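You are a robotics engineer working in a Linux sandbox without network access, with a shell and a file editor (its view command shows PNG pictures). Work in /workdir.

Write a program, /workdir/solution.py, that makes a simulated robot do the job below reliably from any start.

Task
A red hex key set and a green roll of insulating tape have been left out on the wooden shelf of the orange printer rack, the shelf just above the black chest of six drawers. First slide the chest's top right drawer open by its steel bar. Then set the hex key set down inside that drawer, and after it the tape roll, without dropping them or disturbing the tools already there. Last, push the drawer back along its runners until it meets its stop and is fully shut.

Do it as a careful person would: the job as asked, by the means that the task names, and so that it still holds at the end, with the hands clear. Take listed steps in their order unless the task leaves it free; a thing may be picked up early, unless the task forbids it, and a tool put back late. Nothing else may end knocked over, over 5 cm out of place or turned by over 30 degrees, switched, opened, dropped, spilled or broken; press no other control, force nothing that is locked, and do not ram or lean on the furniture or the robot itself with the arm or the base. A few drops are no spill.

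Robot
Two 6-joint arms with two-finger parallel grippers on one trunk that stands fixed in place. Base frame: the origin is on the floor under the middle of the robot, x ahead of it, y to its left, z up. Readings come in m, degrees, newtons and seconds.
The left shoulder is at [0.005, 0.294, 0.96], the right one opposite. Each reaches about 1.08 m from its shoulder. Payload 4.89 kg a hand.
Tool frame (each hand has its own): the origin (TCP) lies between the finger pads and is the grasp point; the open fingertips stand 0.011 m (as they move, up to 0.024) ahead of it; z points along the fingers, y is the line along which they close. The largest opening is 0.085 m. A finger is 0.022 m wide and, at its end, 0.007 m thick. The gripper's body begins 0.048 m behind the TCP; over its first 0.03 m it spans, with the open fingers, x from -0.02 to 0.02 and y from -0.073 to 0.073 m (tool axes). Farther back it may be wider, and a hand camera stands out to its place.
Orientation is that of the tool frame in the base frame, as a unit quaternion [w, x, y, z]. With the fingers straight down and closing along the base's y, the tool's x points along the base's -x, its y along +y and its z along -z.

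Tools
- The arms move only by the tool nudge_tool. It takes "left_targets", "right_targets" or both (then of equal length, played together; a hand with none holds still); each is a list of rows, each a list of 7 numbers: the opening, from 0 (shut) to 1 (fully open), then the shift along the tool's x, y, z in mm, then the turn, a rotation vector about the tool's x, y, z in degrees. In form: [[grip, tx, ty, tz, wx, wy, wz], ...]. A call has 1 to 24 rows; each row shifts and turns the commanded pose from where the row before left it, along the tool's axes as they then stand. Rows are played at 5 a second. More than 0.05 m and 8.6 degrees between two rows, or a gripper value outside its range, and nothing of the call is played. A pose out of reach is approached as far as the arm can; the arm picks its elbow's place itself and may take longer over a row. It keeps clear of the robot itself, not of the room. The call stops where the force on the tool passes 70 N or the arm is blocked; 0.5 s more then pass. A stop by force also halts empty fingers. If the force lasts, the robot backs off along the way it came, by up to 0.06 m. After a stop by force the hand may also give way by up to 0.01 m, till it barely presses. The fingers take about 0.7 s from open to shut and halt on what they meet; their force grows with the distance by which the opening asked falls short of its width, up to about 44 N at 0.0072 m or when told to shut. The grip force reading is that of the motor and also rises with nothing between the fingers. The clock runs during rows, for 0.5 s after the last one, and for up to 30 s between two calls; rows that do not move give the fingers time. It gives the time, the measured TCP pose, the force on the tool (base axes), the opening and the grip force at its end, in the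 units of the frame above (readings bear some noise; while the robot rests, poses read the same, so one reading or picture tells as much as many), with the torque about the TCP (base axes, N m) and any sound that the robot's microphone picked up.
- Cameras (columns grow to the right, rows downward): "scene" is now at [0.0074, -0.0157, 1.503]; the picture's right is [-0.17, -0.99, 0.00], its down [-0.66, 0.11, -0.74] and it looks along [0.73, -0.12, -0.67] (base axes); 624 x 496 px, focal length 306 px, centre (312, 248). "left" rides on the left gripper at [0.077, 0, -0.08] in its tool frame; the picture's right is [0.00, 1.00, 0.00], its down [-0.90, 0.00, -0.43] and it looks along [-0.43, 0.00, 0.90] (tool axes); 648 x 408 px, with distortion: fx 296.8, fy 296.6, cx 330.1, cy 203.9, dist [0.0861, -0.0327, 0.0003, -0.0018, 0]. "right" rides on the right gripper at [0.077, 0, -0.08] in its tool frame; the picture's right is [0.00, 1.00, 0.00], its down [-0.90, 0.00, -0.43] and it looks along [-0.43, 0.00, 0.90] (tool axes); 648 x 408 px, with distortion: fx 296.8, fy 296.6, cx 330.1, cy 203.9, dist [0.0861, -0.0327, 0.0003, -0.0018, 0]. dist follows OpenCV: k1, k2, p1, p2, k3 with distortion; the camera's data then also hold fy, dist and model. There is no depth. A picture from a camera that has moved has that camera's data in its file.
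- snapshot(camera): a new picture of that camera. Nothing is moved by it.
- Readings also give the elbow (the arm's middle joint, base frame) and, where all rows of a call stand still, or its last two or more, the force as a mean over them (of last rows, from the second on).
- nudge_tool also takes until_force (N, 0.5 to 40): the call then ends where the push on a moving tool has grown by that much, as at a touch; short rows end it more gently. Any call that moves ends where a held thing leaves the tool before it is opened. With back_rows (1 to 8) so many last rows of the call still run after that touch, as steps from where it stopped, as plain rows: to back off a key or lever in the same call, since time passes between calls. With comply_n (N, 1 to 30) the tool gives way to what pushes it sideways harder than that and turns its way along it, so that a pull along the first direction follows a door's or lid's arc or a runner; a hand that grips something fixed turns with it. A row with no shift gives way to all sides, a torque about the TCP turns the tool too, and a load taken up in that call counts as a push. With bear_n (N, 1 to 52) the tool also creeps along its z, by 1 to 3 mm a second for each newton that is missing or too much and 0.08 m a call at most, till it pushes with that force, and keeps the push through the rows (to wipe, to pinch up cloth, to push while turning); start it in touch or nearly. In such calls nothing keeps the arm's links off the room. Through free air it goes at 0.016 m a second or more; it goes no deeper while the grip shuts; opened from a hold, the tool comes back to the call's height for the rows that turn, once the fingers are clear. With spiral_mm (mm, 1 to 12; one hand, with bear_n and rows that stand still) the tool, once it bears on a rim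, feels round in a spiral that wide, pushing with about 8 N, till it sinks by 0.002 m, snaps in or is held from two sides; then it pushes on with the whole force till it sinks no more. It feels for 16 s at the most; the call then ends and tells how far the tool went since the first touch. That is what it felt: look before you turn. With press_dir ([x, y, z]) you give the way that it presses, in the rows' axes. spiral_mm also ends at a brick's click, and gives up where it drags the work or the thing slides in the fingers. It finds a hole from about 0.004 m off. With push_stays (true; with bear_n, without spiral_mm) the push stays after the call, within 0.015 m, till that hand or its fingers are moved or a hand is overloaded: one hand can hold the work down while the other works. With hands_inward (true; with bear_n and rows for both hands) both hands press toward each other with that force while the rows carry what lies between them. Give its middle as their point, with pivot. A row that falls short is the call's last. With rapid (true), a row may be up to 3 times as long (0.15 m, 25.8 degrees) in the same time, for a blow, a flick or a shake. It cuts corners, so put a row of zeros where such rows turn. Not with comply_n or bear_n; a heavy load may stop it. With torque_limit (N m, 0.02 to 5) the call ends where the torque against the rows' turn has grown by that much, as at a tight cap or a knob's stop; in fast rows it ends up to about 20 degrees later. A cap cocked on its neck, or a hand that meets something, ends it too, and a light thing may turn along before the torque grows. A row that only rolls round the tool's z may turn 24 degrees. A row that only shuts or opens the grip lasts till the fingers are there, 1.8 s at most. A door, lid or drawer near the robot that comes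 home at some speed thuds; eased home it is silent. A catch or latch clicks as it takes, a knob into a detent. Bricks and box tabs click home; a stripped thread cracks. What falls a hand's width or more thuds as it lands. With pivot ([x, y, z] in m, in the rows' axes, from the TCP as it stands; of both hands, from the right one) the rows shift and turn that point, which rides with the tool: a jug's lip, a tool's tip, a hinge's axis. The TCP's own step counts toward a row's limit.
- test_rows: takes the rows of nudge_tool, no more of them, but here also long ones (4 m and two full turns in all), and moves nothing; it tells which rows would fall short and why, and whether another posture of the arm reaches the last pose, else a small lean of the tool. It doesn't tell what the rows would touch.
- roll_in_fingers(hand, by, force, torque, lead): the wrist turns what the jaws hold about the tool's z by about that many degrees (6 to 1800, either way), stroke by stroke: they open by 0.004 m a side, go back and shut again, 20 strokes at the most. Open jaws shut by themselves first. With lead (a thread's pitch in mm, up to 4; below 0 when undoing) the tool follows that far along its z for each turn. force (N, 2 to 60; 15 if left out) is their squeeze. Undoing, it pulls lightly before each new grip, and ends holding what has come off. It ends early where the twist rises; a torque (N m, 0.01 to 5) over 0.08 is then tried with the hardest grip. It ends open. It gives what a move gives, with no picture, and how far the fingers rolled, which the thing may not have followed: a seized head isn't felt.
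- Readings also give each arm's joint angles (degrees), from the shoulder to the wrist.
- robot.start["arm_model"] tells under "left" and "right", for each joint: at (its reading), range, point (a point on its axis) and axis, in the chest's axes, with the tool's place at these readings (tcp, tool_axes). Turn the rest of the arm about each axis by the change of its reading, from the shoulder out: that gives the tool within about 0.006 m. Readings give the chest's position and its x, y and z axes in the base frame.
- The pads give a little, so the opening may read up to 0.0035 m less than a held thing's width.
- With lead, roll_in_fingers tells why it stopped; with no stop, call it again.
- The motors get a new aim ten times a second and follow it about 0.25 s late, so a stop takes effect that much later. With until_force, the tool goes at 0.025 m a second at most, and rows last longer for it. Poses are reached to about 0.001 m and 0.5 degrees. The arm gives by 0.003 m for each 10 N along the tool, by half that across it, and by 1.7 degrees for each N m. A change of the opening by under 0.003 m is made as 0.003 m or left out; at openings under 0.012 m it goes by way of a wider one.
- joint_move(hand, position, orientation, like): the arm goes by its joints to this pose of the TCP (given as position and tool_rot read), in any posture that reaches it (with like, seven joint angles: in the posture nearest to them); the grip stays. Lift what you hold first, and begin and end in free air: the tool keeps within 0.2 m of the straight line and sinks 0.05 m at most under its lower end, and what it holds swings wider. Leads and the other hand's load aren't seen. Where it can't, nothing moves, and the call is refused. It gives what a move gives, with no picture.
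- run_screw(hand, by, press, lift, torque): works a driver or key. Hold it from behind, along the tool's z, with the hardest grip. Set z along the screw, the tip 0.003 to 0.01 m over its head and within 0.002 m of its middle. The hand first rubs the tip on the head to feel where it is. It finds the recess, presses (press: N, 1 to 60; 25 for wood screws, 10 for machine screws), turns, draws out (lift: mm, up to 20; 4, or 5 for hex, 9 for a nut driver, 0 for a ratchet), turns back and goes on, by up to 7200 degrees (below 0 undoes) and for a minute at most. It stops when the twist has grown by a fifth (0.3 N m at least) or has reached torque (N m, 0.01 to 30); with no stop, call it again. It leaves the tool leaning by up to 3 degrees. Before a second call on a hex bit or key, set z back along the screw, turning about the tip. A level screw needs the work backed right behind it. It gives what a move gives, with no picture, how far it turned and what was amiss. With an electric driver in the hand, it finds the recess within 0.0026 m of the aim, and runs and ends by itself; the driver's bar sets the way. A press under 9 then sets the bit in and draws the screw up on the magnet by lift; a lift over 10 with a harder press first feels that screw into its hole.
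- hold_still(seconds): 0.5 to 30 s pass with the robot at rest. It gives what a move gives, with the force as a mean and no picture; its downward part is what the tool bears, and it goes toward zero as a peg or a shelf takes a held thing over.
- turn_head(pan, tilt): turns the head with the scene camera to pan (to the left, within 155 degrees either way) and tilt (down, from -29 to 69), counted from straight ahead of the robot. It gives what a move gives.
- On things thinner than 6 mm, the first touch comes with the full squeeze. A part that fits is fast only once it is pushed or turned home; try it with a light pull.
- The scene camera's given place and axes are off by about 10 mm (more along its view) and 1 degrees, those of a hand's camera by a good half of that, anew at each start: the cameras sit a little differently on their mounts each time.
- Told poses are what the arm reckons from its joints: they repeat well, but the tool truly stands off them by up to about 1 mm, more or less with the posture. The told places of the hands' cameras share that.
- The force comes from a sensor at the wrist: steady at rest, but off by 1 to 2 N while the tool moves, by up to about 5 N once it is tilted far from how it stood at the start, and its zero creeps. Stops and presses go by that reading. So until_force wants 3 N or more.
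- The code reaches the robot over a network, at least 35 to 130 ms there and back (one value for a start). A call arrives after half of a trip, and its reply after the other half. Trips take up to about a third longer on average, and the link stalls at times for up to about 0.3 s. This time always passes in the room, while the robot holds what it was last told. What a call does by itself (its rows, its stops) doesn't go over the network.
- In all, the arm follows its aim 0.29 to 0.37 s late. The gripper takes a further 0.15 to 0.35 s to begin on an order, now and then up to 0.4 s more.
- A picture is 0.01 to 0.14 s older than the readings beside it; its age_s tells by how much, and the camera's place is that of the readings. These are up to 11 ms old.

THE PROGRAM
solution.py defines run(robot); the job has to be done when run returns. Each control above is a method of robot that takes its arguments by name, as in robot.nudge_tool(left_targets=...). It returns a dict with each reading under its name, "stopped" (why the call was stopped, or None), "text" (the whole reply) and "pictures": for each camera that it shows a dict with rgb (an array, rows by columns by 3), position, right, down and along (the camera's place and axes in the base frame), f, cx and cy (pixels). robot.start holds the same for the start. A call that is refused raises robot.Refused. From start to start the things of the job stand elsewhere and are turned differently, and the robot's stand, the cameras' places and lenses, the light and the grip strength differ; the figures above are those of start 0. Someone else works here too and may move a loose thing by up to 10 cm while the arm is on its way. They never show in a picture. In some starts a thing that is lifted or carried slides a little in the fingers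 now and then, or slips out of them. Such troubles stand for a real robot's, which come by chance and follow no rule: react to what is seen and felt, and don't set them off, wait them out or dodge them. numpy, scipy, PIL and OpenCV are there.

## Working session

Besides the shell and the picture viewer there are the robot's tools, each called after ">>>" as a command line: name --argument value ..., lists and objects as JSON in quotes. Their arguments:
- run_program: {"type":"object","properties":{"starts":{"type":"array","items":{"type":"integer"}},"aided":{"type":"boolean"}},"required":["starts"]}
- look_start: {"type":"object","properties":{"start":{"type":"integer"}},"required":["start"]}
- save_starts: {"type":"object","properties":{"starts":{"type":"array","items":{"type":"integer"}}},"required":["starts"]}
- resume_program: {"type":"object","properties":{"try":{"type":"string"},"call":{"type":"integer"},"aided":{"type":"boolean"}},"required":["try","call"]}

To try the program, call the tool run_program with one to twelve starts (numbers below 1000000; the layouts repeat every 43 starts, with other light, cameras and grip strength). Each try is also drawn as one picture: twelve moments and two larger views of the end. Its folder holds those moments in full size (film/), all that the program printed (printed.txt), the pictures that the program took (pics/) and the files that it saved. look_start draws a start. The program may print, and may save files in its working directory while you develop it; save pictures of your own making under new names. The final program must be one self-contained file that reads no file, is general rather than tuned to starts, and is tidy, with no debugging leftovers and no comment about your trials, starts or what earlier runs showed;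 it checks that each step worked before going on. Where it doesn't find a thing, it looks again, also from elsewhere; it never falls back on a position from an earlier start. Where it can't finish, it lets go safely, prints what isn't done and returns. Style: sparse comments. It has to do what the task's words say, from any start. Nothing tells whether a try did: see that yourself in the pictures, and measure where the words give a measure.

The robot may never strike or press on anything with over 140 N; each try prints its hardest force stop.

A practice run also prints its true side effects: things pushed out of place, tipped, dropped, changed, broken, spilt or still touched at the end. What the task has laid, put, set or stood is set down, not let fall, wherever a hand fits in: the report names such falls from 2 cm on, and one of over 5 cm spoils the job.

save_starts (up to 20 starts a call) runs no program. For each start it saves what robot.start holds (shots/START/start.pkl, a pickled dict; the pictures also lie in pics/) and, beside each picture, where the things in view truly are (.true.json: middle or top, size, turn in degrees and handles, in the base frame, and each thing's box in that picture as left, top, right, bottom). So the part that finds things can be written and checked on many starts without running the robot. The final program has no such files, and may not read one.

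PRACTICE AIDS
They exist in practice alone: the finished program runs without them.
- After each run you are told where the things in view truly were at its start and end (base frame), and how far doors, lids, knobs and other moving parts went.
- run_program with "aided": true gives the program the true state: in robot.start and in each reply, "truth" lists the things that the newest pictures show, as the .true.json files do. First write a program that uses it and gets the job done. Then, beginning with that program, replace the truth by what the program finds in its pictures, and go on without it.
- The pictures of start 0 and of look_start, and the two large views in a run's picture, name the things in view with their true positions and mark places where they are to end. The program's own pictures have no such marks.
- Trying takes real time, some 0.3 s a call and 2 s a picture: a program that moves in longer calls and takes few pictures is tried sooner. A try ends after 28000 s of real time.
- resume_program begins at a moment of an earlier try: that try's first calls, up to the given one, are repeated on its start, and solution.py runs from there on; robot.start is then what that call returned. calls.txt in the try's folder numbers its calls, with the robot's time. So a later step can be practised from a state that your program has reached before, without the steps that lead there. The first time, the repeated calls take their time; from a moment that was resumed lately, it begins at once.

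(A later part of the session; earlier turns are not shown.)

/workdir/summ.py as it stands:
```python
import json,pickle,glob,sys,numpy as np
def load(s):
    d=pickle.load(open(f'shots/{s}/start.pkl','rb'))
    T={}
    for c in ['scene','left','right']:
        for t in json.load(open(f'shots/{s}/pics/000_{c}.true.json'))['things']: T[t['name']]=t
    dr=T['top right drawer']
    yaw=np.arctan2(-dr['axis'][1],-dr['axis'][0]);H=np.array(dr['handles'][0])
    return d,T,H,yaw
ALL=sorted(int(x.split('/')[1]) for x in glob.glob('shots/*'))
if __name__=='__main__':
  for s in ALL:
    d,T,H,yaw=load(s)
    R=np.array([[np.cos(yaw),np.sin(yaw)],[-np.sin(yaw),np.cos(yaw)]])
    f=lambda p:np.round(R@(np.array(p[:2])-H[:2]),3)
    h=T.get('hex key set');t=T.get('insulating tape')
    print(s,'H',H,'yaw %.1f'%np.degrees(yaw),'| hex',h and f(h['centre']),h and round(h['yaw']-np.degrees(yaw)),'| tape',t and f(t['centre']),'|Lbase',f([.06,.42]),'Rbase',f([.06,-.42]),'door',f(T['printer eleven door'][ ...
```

>>> run_program --starts '[2,5,6,18,22,27,28,39]'

```text
start 2: the program ran to its end; ended at 178 s after 78 calls; force stops 0; side effects: none; picture: runs/010_start2/film.png
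truly, at the start (base frame, m): top right drawer middle [0.945, -0.295, 0.718], slid to 0.0 (shut 0.0, open 0.33); hex key set middle [0.853, 0.126, 0.959], turned -179.0 degrees; insulating tape middle [0.854, 0.029, 0.954], turned -33.0 degrees; printer eleven door middle [0.78, -0.268, 1.165], turned to 0.0 degrees (shut 0.0, open 125.0); printer eleven print key middle [0.779, -0.299, 1.369], slid to -0.0 (shut 0.0, open 0.002); printer eleven bed key middle [0.779, -0.273, 1.369], slid to -0.0 (shut 0.0, open 0.002); printer eleven load key middle [0.779, -0.247, 1.369], slid to -0.0 (shut 0.0, open 0.002); printer eleven power switch middle [0.783, -0.441, 0.968], turned to 9.0 degrees (shut -9.0, open 9.0); left feeder slot dial middle [0.783, -0.372, 1.458], turned to 150.0 degrees (shut 0.0, open 150.0); printer twelve door middle [0.784, -0.721, 1.165], turned to 0.0 degrees (shut 0.0, open 125.0); pen pot middle [0.946, -0.286, 1.224], turned -87.0 degrees; build plate middle [0.967, -0.265, 1.18], turned -90.0 degrees
truly, at the end (base frame, m): top right drawer middle [0.945, -0.295, 0.718], slid to 0.0 (shut 0.0, open 0.33); hex key set middle [0.942, -0.245, 0.696], turned 151.0 degrees; insulating tape middle [0.942, -0.139, 0.691], turned 102.0 degrees; cross screwdriver middle [0.887, -0.405, 0.697], turned -94.0 degrees; printer eleven power switch middle [0.783, -0.441, 0.968], turned to 9.0 degrees (shut -9.0, open 9.0); middle right drawer middle [0.945, -0.295, 0.57], slid to 0.0 (shut 0.0, open 0.33); pliers middle [1.022, -0.171, 0.69], turned -90.0 degrees; glue stick middle [1.027, -0.345, 0.73], turned -90.0 degrees; filament spool middle [0.825, -0.619, 0.66], turned 180.0 degrees; printer eleven door middle [0.78, -0.268, 1.165],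 turned to 0.0 degrees (shut 0.0, open 125.0); bottom right drawer middle [0.945, -0.295, 0.422], slid to 0.0 (shut 0.0, open 0.33); torch middle [1.137, -0.295, 0.704], turned -90.0 degrees
truly, parts that move: top right drawer slides from 0 (shut) to 330 (open) mm: 0 at the start, 0 to 305.9 on the way, 0 at the end; printer eleven door turns from 0 (shut) to 125 (open) degrees: 0 at the start, 0 to 0 on the way, 0 at the end; printer eleven print key slides from 0 (shut) to 2 (open) mm: -0 at the start, -0 to -0 on the way, -0 at the end; printer eleven bed key slides from 0 (shut) to 2 (open) mm: -0 at the start, -0 to -0 on the way, -0 at the end; printer eleven load key slides from 0 (shut) to 2 (open) mm: -0 at the start, -0 to -0 on the way, -0 at the end; printer eleven power switch turns from -9 (shut) to 9 (open) degrees: 9 at the start, 9 to 9 on the way, 9 at the end; left feeder slot dial turns from 0 (shut) to 150 (open) degrees: 150 at the start, 150 to 150 on the way, 150 at the end; printer twelve door turns from 0 (shut) to 125 (open) degrees: 0 at the start, 0 to 0 on the way, 0 at the end

start 5: the program ran to its end; ended at 179 s after 80 calls; force stops 0; side effects: none; picture: runs/010_start5/film.png
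truly, at the start (base frame, m): top right drawer middle [0.945, -0.295, 0.718], slid to 0.0 (shut 0.0, open 0.33); hex key set middle [0.872, 0.191, 0.959], turned 0.0 degrees; insulating tape middle [0.827, -0.003, 0.954], turned 20.0 degrees; printer eleven door middle [0.78, -0.268, 1.165], turned to 0.0 degrees (shut 0.0, open 125.0); printer eleven print key middle [0.779, -0.299, 1.369], slid to -0.0 (shut 0.0, open 0.002); printer eleven bed key middle [0.779, -0.273, 1.369], slid to -0.0 (shut 0.0, open 0.002); printer eleven power switch middle [0.783, -0.441, 0.968], turned to 9.0 degrees (shut -9.0, open 9.0); printer eleven load key middle [0.779, -0.247, 1.369], slid to -0.0 (shut 0.0, open 0.002); left feeder slot dial middle [0.783, -0.372, 1.458], turned to 150.0 degrees (shut 0.0, open 150.0)
truly, at the end (base frame, m): top right drawer middle [0.945, -0.295, 0.718], slid to -0.0 (shut 0.0, open 0.33); hex key set middle [0.931, -0.134, 0.696], turned 59.0 degrees; insulating tape middle [0.928, -0.242, 0.691], turned -10.0 degrees; cross screwdriver middle [0.887, -0.405, 0.697], turned -94.0 degrees; middle right drawer middle [0.945, -0.295, 0.57], slid to 0.0 (shut 0.0, open 0.33); glue stick middle [1.027, -0.345, 0.73], turned -90.0 degrees; pliers middle [1.022, -0.171, 0.69], turned -90.0 degrees; filament spool middle [0.825, -0.619, 0.66], turned 180.0 degrees; printer eleven door middle [0.78, -0.268, 1.165], turned to 0.0 degrees (shut 0.0, open 125.0); bottom right drawer middle [0.945, -0.295, 0.422], slid to 0.0 (shut 0.0, open 0.33)
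truly, parts that move: top right drawer slides from 0 (shut) to 330 (open) mm: 0 at the start, 0 to 285.7 on the way, -0 at the end; printer eleven door turns from 0 (shut) to 125 (open) degrees: 0 at the start, 0 to 0 on the way, 0 at the end; printer eleven print key slides from 0 (shut) to 2 (open) mm: -0 at the start, -0 to -0 on the way, -0 at the end; printer eleven bed key slides from 0 (shut) to 2 (open) mm: -0 at the start, -0 to -0 on the way, -0 at the end; printer eleven power switch turns from -9 (shut) to 9 (open) degrees: 9 at the start, 9 to 9 on the way, 9 at the end; printer eleven load key slides from 0 (shut) to 2 (open) mm: -0 at the start, -0 to -0 on the way, -0 at the end; left feeder slot dial turns from 0 (shut) to 150 (open) degrees: 150 at the start, 150 to 150 on the way, 150 at the end; printer eleven print bed slides from 0 (shut) to 215 (open) mm: 88 at the start, 88 to 88 on the way, 88 at the end

start 6: the program ran to its end; ended at 190 s after 81 calls; force stops 0; side effects: none; picture: runs/010_start6/film.png
truly, at the start (base frame, m): top right drawer middle [0.995, -0.245, 0.718], slid to 0.0 (shut 0.0, open 0.33); hex key set middle [0.907, 0.2, 0.959], turned -120.0 degrees; insulating tape middle [0.908, 0.085, 0.954], turned -16.0 degrees; printer eleven door middle [0.83, -0.218, 1.165], turned to 0.0 degrees (shut 0.0, open 125.0); printer eleven print key middle [0.829, -0.249, 1.369], slid to -0.0 (shut 0.0, open 0.002); printer eleven bed key middle [0.829, -0.223, 1.369], slid to -0.0 (shut 0.0, open 0.002); printer eleven load key middle [0.829, -0.197, 1.369], slid to -0.0 (shut 0.0, open 0.002); printer eleven power switch middle [0.833, -0.391, 0.968], turned to 9.0 degrees (shut -9.0, open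 9.0); left feeder slot dial middle [0.833, -0.322, 1.458], turned to 150.0 degrees (shut 0.0, open 150.0)
truly, at the end (base frame, m): top right drawer middle [0.995, -0.245, 0.718], slid to 0.0 (shut 0.0, open 0.33); hex key set middle [1.008, -0.219, 0.696], turned 120.0 degrees; insulating tape middle [0.978, -0.083, 0.691], turned 59.0 degrees; cross screwdriver middle [0.937, -0.355, 0.697], turned -94.0 degrees; printer eleven power switch middle [0.833, -0.391, 0.968], turned to 9.0 degrees (shut -9.0, open 9.0); middle right drawer middle [0.995, -0.245, 0.57], slid to 0.0 (shut 0.0, open 0.33); glue stick middle [1.077, -0.295, 0.73], turned -90.0 degrees; pliers middle [1.072, -0.121, 0.69], turned -90.0 degrees; printer eleven door middle [0.83, -0.218, 1.165], turned to 0.0 degrees (shut 0.0, open 125.0); bottom right drawer middle [0.995, -0.245, 0.422], slid to 0.0 (shut 0.0, open 0.33)
truly, parts that move: top right drawer slides from 0 (shut) to 330 (open) mm: 0 at the start, 0 to 305.2 on the way, 0 at the end; printer eleven door turns from 0 (shut) to 125 (open) degrees: 0 at the start, 0 to 0 on the way, 0 at the end; printer eleven print key slides from 0 (shut) to 2 (open) mm: -0 at the start, -0 to -0 on the way, -0 at the end; printer eleven bed key slides from 0 (shut) to 2 (open) mm: -0 at the start, -0 to -0 on the way, -0 at the end; printer eleven load key slides from 0 (shut) to 2 (open) mm: -0 at the start, -0 to -0 on the way, -0 at the end; printer eleven power switch turns from -9 (shut) to 9 (open) degrees: 9 at the start, 9 to 9 on the way, 9 at the end; left feeder slot dial turns from 0 (shut) to 150 (open) degrees: 150 at the start, 150 to 150 on the way, 150 at the end; printer eleven print bed slides from 0 (shut) to 215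 (open) mm: 88 at the start, 88 to 88 on the way, 88 at the end

start 18: the program ran to its end; ended at 193 s after 92 calls; force stops 0; side effects: none; picture: runs/010_start18/film.png
truly, at the start (base frame, m): top right drawer middle [0.945, -0.495, 0.718], slid to 0.0 (shut 0.0, open 0.33); hex key set middle [0.809, -0.067, 0.959], turned -46.0 degrees; insulating tape middle [0.88, -0.209, 0.954], turned -166.0 degrees; printer eleven door middle [0.78, -0.468, 1.165], turned to 0.0 degrees (shut 0.0, open 125.0)
truly, at the end (base frame, m): top right drawer middle [0.945, -0.495, 0.718], slid to -0.0 (shut 0.0, open 0.33); hex key set middle [0.943, -0.457, 0.696], turned -59.0 degrees; insulating tape middle [0.927, -0.318, 0.691], turned -60.0 degrees; cross screwdriver middle [0.887, -0.605, 0.697], turned -94.0 degrees; printer eleven power switch middle [0.783, -0.641, 0.968], turned to 9.0 degrees (shut -9.0, open 9.0); adhesive can spray button middle [0.82, 0.29, 1.211], slid to -0.0 (shut 0.0, open 0.003); adhesive spray can middle [0.82, 0.29, 1.071], turned -90.0 degrees; middle right drawer middle [0.945, -0.495, 0.57], slid to 0.0 (shut 0.0, open 0.33); glue stick middle [1.027, -0.545, 0.73], turned -90.0 degrees; filament spool middle [0.825, -0.819, 0.66], turned 180.0 degrees; pliers middle [1.022, -0.371, 0.69], turned -90.0 degrees; filament spool middle [0.875, 0.163, 0.977], turned -50.0 degrees; filament coil middle [0.878, 0.163, 1.029], turned -90.0 degrees; printer eleven door middle [0.78, -0.468, 1.165], turned to 0.0 degrees (shut 0.0, open 125.0); bottom right drawer middle [0.945, -0.495, 0.422], slid to 0.0 (shut 0.0, open 0.33); taped foam apron middle [0.667, -0.93, 0.92], its own corners [[0.553,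 -0.75, 0.877], [0.553, -1.11, 0.878], [0.785, -1.11, 0.948], [0.785, -0.75, 0.948]], 97% lying open
truly, parts that move: top right drawer slides from 0 (shut) to 330 (open) mm: 0 at the start, 0 to 307.1 on the way, -0 at the end; printer eleven door turns from 0 (shut) to 125 (open) degrees: 0 at the start, 0 to 0 on the way, 0 at the end; printer eleven power switch turns from -9 (shut) to 9 (open) degrees: 9 at the start, 9 to 9 on the way, 9 at the end; printer eleven print bed slides from 0 (shut) to 215 (open) mm: 88 at the start, 88 to 88 on the way, 88 at the end; middle right drawer slides from 0 (shut) to 330 (open) mm: 0 at the start, 0 to 0 on the way, 0 at the end; bottom right drawer slides from 0 (shut) to 330 (open) mm: 0 at the start, 0 to 0 on the way, 0 at the end; printer eleven print key slides from 0 (shut) to 2 (open) mm: -0 at the start, -0 to -0 on the way, -0 at the end; printer eleven bed key slides from 0 (shut) to 2 (open) mm: -0 at the start, -0 to -0 on the way, -0 at the end

start 22: the program ran to its end; ended at 189 s after 87 calls; force stops 0; side effects: none; picture: runs/010_start22/film.png
truly, at the start (base frame, m): top right drawer middle [1.124, 0.213, 0.718], slid to 0.0 (shut 0.0, open 0.33); hex key set middle [0.699, 0.433, 0.959], turned 10.0 degrees; insulating tape middle [0.818, 0.36, 0.954], turned -151.0 degrees; adhesive can spray button middle [0.481, 0.679, 1.211], slid to -0.0 (shut 0.0, open 0.003); adhesive spray can middle [0.481, 0.679, 1.071], turned -45.0 degrees; filament coil middle [0.612, 0.63, 1.029], turned -45.0 degrees; filament spool middle [0.61, 0.628, 0.977], turned -5.0 degrees; alcohol spray bottle middle [0.787, 0.619, 1.095], turned -53.0 degrees
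truly, at the end (base frame, m): top right drawer middle [1.124, 0.213, 0.718], slid to -0.0 (shut 0.0, open 0.33); hex key set middle [1.071, 0.241, 0.696], turned -168.0 degrees; insulating tape middle [1.051, 0.308, 0.691], turned -1.0 degrees; printer eleven power switch middle [1.113, -0.006, 0.968], turned to 9.0 degrees (shut -9.0, open 9.0); middle right drawer middle [1.124, 0.213, 0.57], slid to 0.0 (shut 0.0, open 0.33); pliers middle [1.091, 0.355, 0.69], turned -45.0 degrees; glue stick middle [1.217, 0.235, 0.73], turned -45.0 degrees; printer eleven door middle [0.989, 0.114, 1.165], turned to 0.0 degrees (shut 0.0, open 125.0); filament spool middle [1.269, -0.102, 0.66], turned -135.0 degrees; bottom right drawer middle [1.124, 0.213, 0.422], slid to 0.0 (shut 0.0, open 0.33); torch middle [1.26, 0.348, 0.704], turned -45.0 degrees; printed brace middle [0.969, 0.46, 1.046], turned -45.0 degrees
truly, parts that move: top right drawer slides from 0 (shut) to 330 (open) mm: 0 at the start, 0 to 309.7 on the way, -0 at the end; adhesive can spray button slides from 0 (shut) to 3 (open) mm: -0 at the start, -0 to -0 on the way, -0 at the end; printer eleven door turns from 0 (shut) to 125 (open) degrees: 0 at the start, 0 to 0 on the way, 0 at the end; printer eleven print bed slides from 0 (shut) to 215 (open) mm: 88 at the start, 88 to 88 on the way, 88 at the end; printer eleven power switch turns from -9 (shut) to 9 (open) degrees: 9 at the start, 9 to 9 on the way, 9 at the end; middle right drawer slides from 0 (shut) to 330 (open) mm: 0 at the start, 0 to 0 on the way, 0 at the end; bottom right drawer slides from 0 (shut) to 330 (open) mm: 0 at the start, 0 to 0 on the way, 0 at the end; dryer lid turns from 0 (shut) to 100 (open) degrees: -0 at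 the start, -0 to -0 on the way, -0 at the end
the hex key set is no longer where it was seen

start 27: the program ran to its end; ended at 195 s after 87 calls; force stops 0; side effects: none; picture: runs/010_start27/film.png
truly, at the start (base frame, m): top right drawer middle [1.095, -0.245, 0.718], slid to 0.0 (shut 0.0, open 0.33); insulating tape middle [0.967, 0.048, 0.954], turned 22.0 degrees
truly, at the end (base frame, m): top right drawer middle [1.095, -0.245, 0.718], slid to -0.0 (shut 0.0, open 0.33); hex key set middle [1.094, -0.081, 0.696], turned -120.0 degrees; insulating tape middle [1.049, -0.187, 0.691], turned -39.0 degrees; cross screwdriver middle [1.037, -0.355, 0.697], turned -94.0 degrees; printer eleven power switch middle [0.933, -0.391, 0.968], turned to 9.0 degrees (shut -9.0, open 9.0); middle right drawer middle [1.095, -0.245, 0.57], slid to 0.0 (shut 0.0, open 0.33); glue stick middle [1.177, -0.295, 0.73], turned -90.0 degrees; pliers middle [1.172, -0.121, 0.69], turned -90.0 degrees; filament spool middle [0.975, -0.569, 0.66], turned 180.0 degrees; bottom right drawer middle [1.095, -0.245, 0.422], slid to 0.0 (shut 0.0, open 0.33); printer eleven door middle [0.93, -0.218, 1.165], turned to 0.0 degrees (shut 0.0, open 125.0)
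truly, parts that move: top right drawer slides from 0 (shut) to 330 (open) mm: 0 at the start, 0 to 309.9 on the way, -0 at the end; printer eleven power switch turns from -9 (shut) to 9 (open) degrees: 9 at the start, 9 to 9 on the way, 9 at the end; printer eleven door turns from 0 (shut) to 125 (open) degrees: 0 at the start, 0 to 0 on the way, 0 at the end; middle right drawer slides from 0 (shut) to 330 (open) mm: 0 at the start, 0 to 0 on the way, 0 at the end; bottom right drawer slides from 0 (shut) to 330 (open) mm: 0 at the start, 0 to 0 on the way, 0 at the end; printer eleven print bed slides from 0 (shut) to 215 (open) mm: 88 at the start, 88 to 88 on the way, 88 at the end; dryer lid turns from 0 (shut) to 100 (open) degrees: -0 at the start, -0 to -0 on the way, -0 at the end; printer twelve door turns from 0 (shut) to 125 (open) degrees: 0 at the start, 0 to 0 on the way, 0 at the end

start 28: the program ran to its end; ended at 190 s after 81 calls; force stops 0; side effects: none; picture: runs/010_start28/film.png
truly, at the start (base frame, m): top right drawer middle [0.845, -0.195, 0.718], slid to 0.0 (shut 0.0, open 0.33); hex key set middle [0.72, 0.269, 0.959], turned -11.0 degrees; insulating tape middle [0.742, 0.104, 0.954], turned -51.0 degrees; printer eleven door middle [0.68, -0.168, 1.165], turned to 0.0 degrees (shut 0.0, open 125.0); printer eleven power switch middle [0.683, -0.341, 0.968], turned to 9.0 degrees (shut -9.0, open 9.0); printer eleven print key middle [0.679, -0.199, 1.369], slid to -0.0 (shut 0.0, open 0.002); printer eleven bed key middle [0.679, -0.173, 1.369], slid to -0.0 (shut 0.0, open 0.002); printer eleven load key middle [0.679, -0.147, 1.369], slid to -0.0 (shut 0.0, open 0.002); left feeder slot dial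 middle [0.683, -0.272, 1.458], turned to 150.0 degrees (shut 0.0, open 150.0); pen pot middle [0.846, -0.186, 1.224], turned -87.0 degrees; build plate middle [0.867, -0.165, 1.18], turned -90.0 degrees; printer eleven print bed middle [0.879, -0.165, 1.165], slid to 0.088 (shut 0.0, open 0.215); printer twelve door middle [0.684, -0.621, 1.165], turned to 0.0 degrees (shut 0.0, open 125.0); right feeder slot dial middle [0.688, -0.461, 1.458], turned to 0.0 degrees (shut 0.0, open 150.0); printer eleven print head middle [0.882, -0.19, 1.316], slid to 0.025 (shut -0.1, open 0.1); taped foam apron middle [0.567, -0.63, 0.92], its own corners [[0.453, -0.45, 0.877], [0.453, -0.81, 0.878], [0.685, -0.81, 0.948], [0.685, -0.45, 0.948]], 97% lying open
truly, at the end (base frame, m): top right drawer middle [0.845, -0.195, 0.718], slid to -0.0 (shut 0.0, open 0.33); hex key set middle [0.828, -0.036, 0.696], turned -120.0 degrees; insulating tape middle [0.828, -0.156, 0.691], turned -81.0 degrees; cross screwdriver middle [0.787, -0.305, 0.697], turned -94.0 degrees; printer eleven power switch middle [0.683, -0.341, 0.968], turned to 9.0 degrees (shut -9.0, open 9.0); middle right drawer middle [0.845, -0.195, 0.57], slid to 0.0 (shut 0.0, open 0.33); glue stick middle [0.927, -0.245, 0.73], turned -90.0 degrees; pliers middle [0.922, -0.071, 0.69], turned -90.0 degrees; filament spool middle [0.725, -0.519, 0.66], turned 180.0 degrees; bottom right drawer middle [0.845, -0.195, 0.422], slid to 0.0 (shut 0.0, open 0.33); printer eleven door middle [0.68, -0.168, 1.165], turned to 0.0 degrees (shut 0.0, open 125.0)
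truly, parts that move: top right drawer slides from 0 (shut) to 330 (open) mm: 0 at the start, 0 to 307.4 on the way, -0 at the end; printer eleven door turns from 0 (shut) to 125 (open) degrees: 0 at the start, 0 to 0 on the way, 0 at the end; printer eleven power switch turns from -9 (shut) to 9 (open) degrees: 9 at the start, 9 to 9 on the way, 9 at the end; printer eleven print key slides from 0 (shut) to 2 (open) mm: -0 at the start, -0 to -0 on the way, -0 at the end; printer eleven bed key slides from 0 (shut) to 2 (open) mm: -0 at the start, -0 to -0 on the way, -0 at the end; printer eleven load key slides from 0 (shut) to 2 (open) mm: -0 at the start, -0 to -0 on the way, -0 at the end; left feeder slot dial turns from 0 (shut) to 150 (open) degrees: 150 at the start, 150 to 150 on the way, 150 at the end; printer eleven print bed slides from 0 (shut) to 215 (open) mm: 88 at the start, 88 to 88 on the way, 88 at the end

start 39: the program ran to its end; ended at 219 s after 97 calls; force stops 0; side effects: none; picture: runs/010_start39/film.png
truly, at the start (base frame, m): top right drawer middle [0.995, -0.244, 0.718], slid to 0.0 (shut 0.0, open 0.33); hex key set middle [0.896, 0.202, 0.959], turned 74.0 degrees; insulating tape middle [0.903, 0.067, 0.954], turned 120.0 degrees; printer eleven door middle [0.83, -0.218, 1.165], turned to 0.0 degrees (shut 0.0, open 125.0); printer eleven print key middle [0.829, -0.249, 1.369], slid to -0.0 (shut 0.0, open 0.002); printer eleven bed key middle [0.829, -0.223, 1.369], slid to -0.0 (shut 0.0, open 0.002); printer eleven load key middle [0.829, -0.197, 1.369], slid to -0.0 (shut 0.0, open 0.002); left feeder slot dial middle [0.834, -0.322, 1.458], turned to 150.0 degrees (shut 0.0, open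 150.0)
truly, at the end (base frame, m): top right drawer middle [0.995, -0.244, 0.718], slid to 0.0 (shut 0.0, open 0.33); hex key set middle [0.962, -0.089, 0.696], turned 60.0 degrees; insulating tape middle [0.978, -0.196, 0.691], turned 75.0 degrees; cross screwdriver middle [0.937, -0.355, 0.697], turned -94.0 degrees; printer eleven power switch middle [0.833, -0.391, 0.968], turned to 9.0 degrees (shut -9.0, open 9.0); middle right drawer middle [0.995, -0.244, 0.57], slid to 0.0 (shut 0.0, open 0.33); glue stick middle [1.077, -0.295, 0.73], turned -90.0 degrees; pliers middle [1.072, -0.121, 0.69], turned -90.0 degrees; printer eleven door middle [0.83, -0.218, 1.165], turned to 0.0 degrees (shut 0.0, open 125.0); bottom right drawer middle [0.995, -0.244, 0.422], slid to 0.0 (shut 0.0, open 0.33)
truly, parts that move: top right drawer slides from 0 (shut) to 330 (open) mm: 0 at the start, 0 to 305.1 on the way, 0 at the end; printer eleven door turns from 0 (shut) to 125 (open) degrees: 0 at the start, 0 to 0 on the way, 0 at the end; printer eleven print key slides from 0 (shut) to 2 (open) mm: -0 at the start, -0 to -0 on the way, -0 at the end; printer eleven bed key slides from 0 (shut) to 2 (open) mm: -0 at the start, -0 to -0 on the way, -0 at the end; printer eleven load key slides from 0 (shut) to 2 (open) mm: -0 at the start, -0 to -0 on the way, -0 at the end; left feeder slot dial turns from 0 (shut) to 150 (open) degrees: 150 at the start, 150 to 150 on the way, 150 at the end; printer eleven power switch turns from -9 (shut) to 9 (open) degrees: 9 at the start, 9 to 9 on the way, 9 at the end; printer eleven print bed slides from 0 (shut) to 215 (open) mm: 88 at the start, 88 to 88 on the way, 88 at the end
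the hex key set is no longer where it was seen
```

```bash
cd /workdir && ls && ls parts && wc -l parts/* && cat mk.sh && cat lg.py && python3 lg.py 010 p
```

```text
cal.pkl
fake.py
fk.sh
geo.py
geo1.py
geo2.py
geo3.py
lg.py
lib.py
mk.sh
mont.py
parts
pics
runs
shots
solution.py
start0
summ.py
summ2.py
t.py
t_cal.py
t_cal2.py
t_floor.py
t_kin.py
t_kin2.py
t_ov.py
t_rack.py
t_thing.py
v
views.py
dbg.py
ex1.py
ex2.py
kin0.py
p0_head.py
p1_kin.py
p2_move.py
p3_view.py
p4_see.py
p5_plan.py
p6_task.py
   32 parts/dbg.py
   28 parts/ex1.py
   33 parts/ex2.py
   42 parts/kin0.py
   70 parts/p0_head.py
  233 parts/p1_kin.py
  168 parts/p2_move.py
  101 parts/p3_view.py
  244 parts/p4_see.py
  214 parts/p5_plan.py
  273 parts/p6_task.py
 1438 total
#!/bin/bash
cd /workdir/parts; cat p0_head.py p1_kin.py p3_view.py p2_move.py "$@" > ../solution.py
import sys,re,glob
from summ import load
import numpy as np
for r in sorted(glob.glob('runs/%s_start*'%sys.argv[1]),key=lambda r:int(r.split('start')[1])):
    n=int(r.split('start')[1]);L=open(r+'/log.txt').read().split('\n');d,T,H,yaw=load(n%43)
    v=[l for l in L if l.startswith('view')][1];m=re.search(r'site \[(.*)\] (\S+)',v);e=np.array(m[1].split(),float)-H[:2]
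    F=max(np.linalg.norm(np.array(re.search(r'F \[(.*?)\]',l)[1].split(),float)) for l in L if l.startswith('  t'))
    plans=[re.sub(r'np\.\w+|array|[(),\']|\s+(?=\s)|(?<=\.\d\d\d)\d+','',l[14:]) for l in L if l.startswith('plan_tr')]
    print(n,'site err',(e*1000).round(1),'%.2f'%(float(m[2])-np.degrees(yaw)),'Fmax %.0f'%F,'views',sum(l.startswith('view') for l in L),'bar',[round(float(re.findall(r'[\d.]+',l)[-1]),1) for l in L if l.startswith('find_bar')],'drawer-mis',[l.split()[-1] for l in L if l.startswith('find_thing') and '[-0.1' in l])
    if len(sys.argv)>2: print('     ',' | '.join(plans))
    for l in L:
        if l.startswith('!!') or 'sound' in l or 'heard' in l or ('stopped' in l and 'until_force' not in l): print('    ',l[:230])
2 site err [ 0.7 -2.6] 0.81 Fmax 16 views 14 bar [12.0, 12.3, 12.3] drawer-mis ['0.8', '0.8']
      left 1.447 [ 0. -9. 0.] 0.066 [ -0.133 0.055  330. ] 0.059 | left 225 [8 8 0] 0.085 [-0.133 0.16  0. ] 0.073
       t 172.8 r 2 [-0.0019  0.0009  0.7616] F [-7.4 -5.  -3.6] w 0.012 [ 12  77  86 248 132  91]   heard: thud
5 site err [ 0.9 -1.8] -0.54 Fmax 26 views 14 bar [11.6, 12.4, 12.0] drawer-mis ['1.4', '0.4']
      left 1.016 [-12 0 0] 0.054 [-0.127 0.16  60. ] 0.065 | left 300 [-12 0 0] 0.085 [ -0.127 0.055  270. ] 0.090
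6 site err [0.4 1.4] 0.02 Fmax 26 views 14 bar [12.1, 12.4, 12.4] drawer-mis ['0.9', '0.9']
      left 59.668 [-24 0 0] 0.066 [ -0.117 0.025  300. ] 0.095 | left 135 [12 0 0] 0.085 [ -0.147 0.16  210. ] 0.098
       t 183.5 r 2 [ 0.0015 -0.001   0.7617] F [-15.9  -2.2  -0.2] w 0.0116 [  4  77  87 249  94 -90]   heard: thud
18 site err [0.8 0.2] 0.58 Fmax 25 views 18 bar [12.0, 11.9, 12.1] drawer-mis ['0.8', '1.1']
      right 132.661 [12 0 0] 0.066 [ -0.134 0.07  210. ] 0.103 | right 133.170 [24 0 0] 0.066 [ -0.134 0.04  120. ] 0.100 | right 133.558 [36 0 0] 0.066 [ -0.134 0.04  120. ] 0.091 | right 315 [-32 8 0] 0.085 [-0.149 0.175  60. ] 0.061
22 site err [-0.6  1.4] -0.92 Fmax 27 views 17 bar [11.4, 11.1, 11.2] drawer-mis ['1.0', '0.8']
      left 326.731 [12 0 0] 0.066 [ -0.137 0.07  150. ] 0.073 | left 325.420 [12. 9. 0.] 0.066 [ -0.152 0.055  150. ] 0.063 | left 240 [-12 0 0] 0.085 [-0.122 0.115  30. ] 0.068
     !! the hex key set is no longer where it was seen
27 site err [0.9 2.2] -0.16 Fmax 28 views 16 bar [11.8, 12.3, 11.8] drawer-mis ['1.6', '0.7']
      left -0.089 [-24 0 0] 0.066 [-0.136 0.16  60. ] 0.099 | left -5.436 [-36 0 0] 0.066 [-0.136 0.16  60. ] 0.078 | left 120 [36 0 0] 0.085 [-0.181 0.055  60. ] 0.089
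28 site err [1.5 2.4] -0.08 Fmax 19 views 14 bar [11.5, 11.6, 11.6] drawer-mis ['1.4', '0.5']
      left 347.872 [12 0 0] 0.066 [ -0.149 0.16  240. ] 0.100 | left 300 [-12 0 0] 0.085 [ -0.149 0.04  270. ] 0.094
39 site err [ 0.6 -4.2] 0.24 Fmax 26 views 20 bar [11.4, 11.8, 11.9] drawer-mis ['1.4', '0.5']
      left 74.070 [ 0. -9. 0.] 0.066 [ -0.162 0.145  210. ] 0.093 | left 74.893 [ 0. -9. 0.] 0.066 [ -0.162 0.145  210. ] 0.095 | left 29.981 [0 0 0] 0.066 [-0.162 0.16  60. ] 0.104 | left 75.073 [0 0 0] 0.066 [-0.162 0.16  60. ] 0.105 | left 315 [-12 0 0] 0.085 [ -0.147 0.055  270. ] 0.100
     !! the hex key set is no longer where it was seen
```

```bash
cd /workdir && cat parts/p6_task.py
```

```text
# ---------------------------------------------------------------- the job

WIDE_OPEN = 0.31
ATTEMPTS = 5


class Job(Body):
    def __init__(self, robot):
        super().__init__(robot)
        self.floor = None

    def find_chest(self):
        pictures = self.robot.start["pictures"]
        for hand in HANDS:
            correction, score = calibrate(pictures[hand], tool_pose(self.robot.start, hand))
            self.mount[hand] = correction if score > 0.25 else np.eye(4)
        views = [View(p, told_frame(p) @ self.mount[name]) for name, p in pictures.items()]
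        site = find_rack(views)
        for pan, tilt in ((0, 35), (45, 40), (-40, 40), (90, 40), (-90, 40)):
            if site is not None:
                break
            self.now = self.robot.turn_head(pan=pan, tilt=tilt)
            picture = self.robot.snapshot(camera="scene")["pictures"]["scene"]
            views.append(View(picture, told_frame(picture)))
            site = find_rack(views)
        if site is None:
            raise Trouble("the chest was not found")
        self.site = site
        for view in self.bar_looks([self.plan_slide(WIDE_OPEN)[0]]):
            correction = refine_rack(view)
            view.frame = np.linalg.inv(correction) @ view.frame
            if find_bar(view, -0.01, 0.01) is not None:
                self.site = self.site @ correction
                return
        raise Trouble("the drawer's bar was not found")

    # -- the drawer

    def bar_looks(self, hands=HANDS):
        points = grid([-self.drawer_out], np.linspace(-0.16, 0.16, 9), BAR_Z + np.array([-0.08, 0, 0.08]))
        steepness = 35 if self.drawer_out < 0.1 else 50
        return self.looks(points, turn(Y, steepness) @ X, (0.26, 0.31, 0.36), hands)

    def locate_bar(self, span):
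        """Check by eye how far the drawer stands out."""
        for view in self.bar_looks():
            place = find_bar(view, max(self.drawer_out - span, -0.01), min(self.drawer_out + span, TRAVEL + 0.01))
            if place is not None:
                if abs(place[0] - self.drawer_out) > 0.011:
                    self.drawer_out = max(place[0], 0)
                return
        raise Trouble("the drawer's bar was not found")

    def plan_slide(self, end):
        plans = []
        for out in end - np.array([0, 0.02, 0.04] if end else [0]):
            for hand in HANDS:
                worth, stages = plan_slide(hand, self.site, self.drawer_out, out)
                if stages:
                    aside = abs(shoulder(hand)[1] - self.site[1, 3])
                    plans.append((worth - 0.3 * (end - out) - 0.015 * aside, hand, stages))
        if not plans:
            raise Trouble("neither arm can move the drawer")
        DBG.append(max(p[0] for p in plans))
        return max(plans, key=lambda p: p[0])[1:]

    def touch_front(self, hand, axes):
        """Feel for the shut drawer's front and correct the rack's place by it."""
        goal = self.tool(hand)
        goal[0, 3] = FRONT_X - finger_lead(axes) + 0.012
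        if self.follow(hand, [goal], 0.004, until_force=4):
            self.site = self.site @ pose((self.tool(hand)[0, 3] + finger_lead(axes) - FRONT_X) * X)

    def slide(self, hand, end):
        """Grip the bar, move the drawer along its runners and let go."""
        idle = self.force(hand)
        if abs(self.grip(hand, 0) - BAR_WIDTH) > 0.005:
            raise Trouble("the fingers missed the bar")
        origin = self.tool(hand)[0, 3] + self.drawer_out

        def push(by, step, **options):
            stopped = self.follow(hand, [shifted(self.tool(hand), by * X)], step, **options)
            self.drawer_out = origin - self.tool(hand)[0, 3]
            if stopped or abs(self.width(hand) - BAR_WIDTH) > 0.005:
                raise Trouble(f"the drawer did not follow the hand ({stopped or 'the bar slipped out'})")
            return (idle - self.force(hand))[0]

        drag = 0
        for _ in range(3):
            rest = self.drawer_out - max(end, 0.006)
            if abs(rest) > 0.005:
                drag = push(rest, 0.012, comply_n=6)
        if end == 0:
            for _ in range(12):
                before = self.drawer_out
                if push(0.003, 0.0015) > drag + 7 and before - self.drawer_out < 0.001:
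                    break
            else:
                raise Trouble("the drawer met no stop")
        self.follow(hand, [shifted(self.tool(hand), 0.0002 * (self.force(hand) - idle))])
        self.grip(hand, BAR_OPENING)

    def move_drawer(self, end):
        hand, stages = self.plan_slide(end)
        grips = [bar_grip(out, axes) for axes, out in [(stages[0][0], self.drawer_out), *stages]]
        if self.asked[hand] != BAR_OPENING:
            self.grip(hand, BAR_OPENING)
        self.travel(hand, backed(grips[0], STAND_OFF), between(grips, 0.05, 20))
        try:
            if self.drawer_out == 0:
                self.reach(hand, [backed(grips[0], 0.02)], 0.02)
                self.touch_front(hand, stages[0][0])
            for axes, out in stages:
                if self.follow(hand, [bar_grip(self.drawer_out, axes)], 0.012, 5):
                    raise Trouble("the hand was stopped at the bar")
                self.slide(hand, out)
        finally:
            if self.asked[hand] != BAR_OPENING:
                self.grip(hand, BAR_OPENING)
            self.follow(hand, [backed(self.tool(hand), STAND_OFF)], 0.02)

    def open_drawer(self):
        for _ in range(3):
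            try:
                self.move_drawer(WIDE_OPEN)
            except Trouble as trouble:
                print(trouble)
            self.locate_bar(TRAVEL)
            if self.drawer_out > WIDE_OPEN - 0.05:
                return
        raise Trouble("the drawer did not come open")

    def shut_drawer(self):
        for _ in range(3):
            try:
                self.locate_bar(0.05)
                self.move_drawer(0)
                if self.drawer_out < 0.005:
                    return
            except Trouble as trouble:
                print(trouble)
        raise Trouble("the drawer could not be pushed to its stop")

    # -- the things

    def drawer_looks(self, hands=HANDS):
        points = grid(np.linspace(INNER_X + 0.03 - self.drawer_out, -0.06, 5), np.linspace(-0.2, 0.22, 9), [FLOOR_Z])
        return self.looks(points, -Z, (0.32, 0.37, 0.42), hands)

    def survey_drawer(self):
        for view in self.drawer_looks():
            self.floor = Floor(view, self.drawer_out)
            if len(free_spots(self.floor, HEX_SET)[0]) > 30:
                return
        if self.floor is None:
            raise Trouble("the inside of the drawer could not be seen")

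    def in_drawer(self, name, hand):
        """Whether the thing now lies where the drawer's floor was bare."""
        zone = np.array([(INNER_X - self.drawer_out, 0), (-INNER_Y, INNER_Y)])
        for view in self.drawer_looks([hand]):
            thing = find_thing(view, name, FLOOR_Z, zone, self.floor)
            if thing:
                self.floor.added.append(thing)
                return True
        return False

    def on_shelf(self, name):
        """The thing and its neighbour as they lie on the shelf, or None for what is not seen."""
        points = grid(np.linspace(-0.01, 0.19, 5), np.linspace(0.25, 0.56, 7), [SHELF_Z])
        for view in self.looks(points, -Z, (0.28, 0.33, 0.38)):
            thing, neighbour = see_both(view, name)
            if thing:
                return thing, neighbour
        return None, None

    def close_in(self, thing, neighbour):
        """Bring the open fingers round the thing, and start anew if it is seen to move; gives the plan."""
        for _ in range(6):
            plan = plan_transfer(self, thing, neighbour, self.floor)
            hand, spin = plan.hand, plan.spin
            grip = thing_grips(thing, thing.middle, [spin], plan.lean)[0]
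            if self.asked[hand] != plan.opening:
                self.grip(hand, plan.opening)
            self.travel(hand, backed(grip, HOVER), [grip, *plan.carry[::2]])
            for back, allowed in ((HOVER / 2, 0.013), (0, 0.005), (None, 0.008)):
                seen, beside = see_both(self.view(hand), thing.name)
                if seen is None and back is None:
                    return plan
                if seen is None:
                    self.reach(hand, [backed(grip, HOVER)])
                    raise Trouble(f"the {thing.name} is no longer where it was seen")
                swing = (seen.heading - thing.heading + 90) % 180 - 90
                moved = np.linalg.norm(seen.middle - thing.middle) > allowed or abs(swing) > 10
                thing, spin = seen, spin + swing
                if beside and back is not None:
                    moved |= neighbour is None or np.linalg.norm(beside.middle - neighbour.middle) > 0.015
                    neighbour = beside
                if moved:
                    break
                if back is None:
                    return plan
                grip = thing_grips(thing, thing.middle, [spin], plan.lean)[0]
                if back:
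                    self.reach(hand, [backed(grip, back)], 0.02)
                else:
                    self.follow(hand, [backed(grip, HOVER / 2 - 0.01), grip], 0.006, until_force=5)
                    if gap_between(self.tool(hand), grip)[0] > 0.006:
                        break
            self.reach(hand, [backed(self.tool(hand), 0.03), backed(grip, HOVER)], 0.02)
        raise Trouble(f"the fingers could not be brought round the {thing.name}")

    def holds(self, hand, thing):
        return abs(self.width(hand) - thing.width) < 0.009

    def set_down(self, hand, thing, lowest):
        """Lower the thing till it is borne, open the fingers and lift them clear."""
        goal = self.tool(hand)
        goal[2, 3] = lowest - 0.012
        touched = self.follow(hand, [goal], 0.004, until_force=4)
        self.grip(hand, min(thing.width + RELEASE, FULL_OPENING))
        return touched

    def transfer(self, thing, neighbour):
        plan = self.close_in(thing, neighbour)
        hand = plan.hand
        try:
            self.grip(hand, 0)
            if not self.holds(hand, thing):
                raise Trouble(f"the fingers missed the {thing.name}")
            self.reach(hand, [shifted(self.tool(hand), LIFT * Z), *plan.carry], 0.025, 6)
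            if not self.holds(hand, thing):
                raise Trouble(f"the {thing.name} slipped out of the fingers")
            self.set_down(hand, thing, plan.carry[-1][2, 3] - 0.04)
        finally:
            self.let_go(hand, thing, plan)
        return hand

    def let_go(self, hand, thing, plan):
        """Leave the hand empty and above what lies on the shelf or in the drawer."""
        if self.asked[hand] == 0:
            self.grip(hand, min(thing.width + RELEASE, FULL_OPENING))
        tool = self.tool(hand)
        clear = SHELF_Z + 0.11 if tool[2, 3] > SHELF_Z else 0.87
        self.follow(hand, [shifted(tool, max(clear - tool[2, 3], 0) * Z)], 0.025)
        self.grip(hand, FULL_OPENING)

    def stow(self, name):
        hand = None
        for _ in range(ATTEMPTS):
            thing, neighbour = self.on_shelf(name)
            if thing is None:
                break
            try:
                hand = self.transfer(thing, neighbour)
                if self.in_drawer(name, hand):
                    return
            except Trouble as trouble:
                print(trouble)
        raise Trouble(f"the {name} was not put in the drawer")


def run(robot):
    job = Job(robot)
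    try:
        job.find_chest()
        job.open_drawer()
        job.survey_drawer()
        for name in (HEX_SET, TAPE):
            job.stow(name)
        job.shut_drawer()
    except Trouble as trouble:
        print("Not done:", trouble)
```

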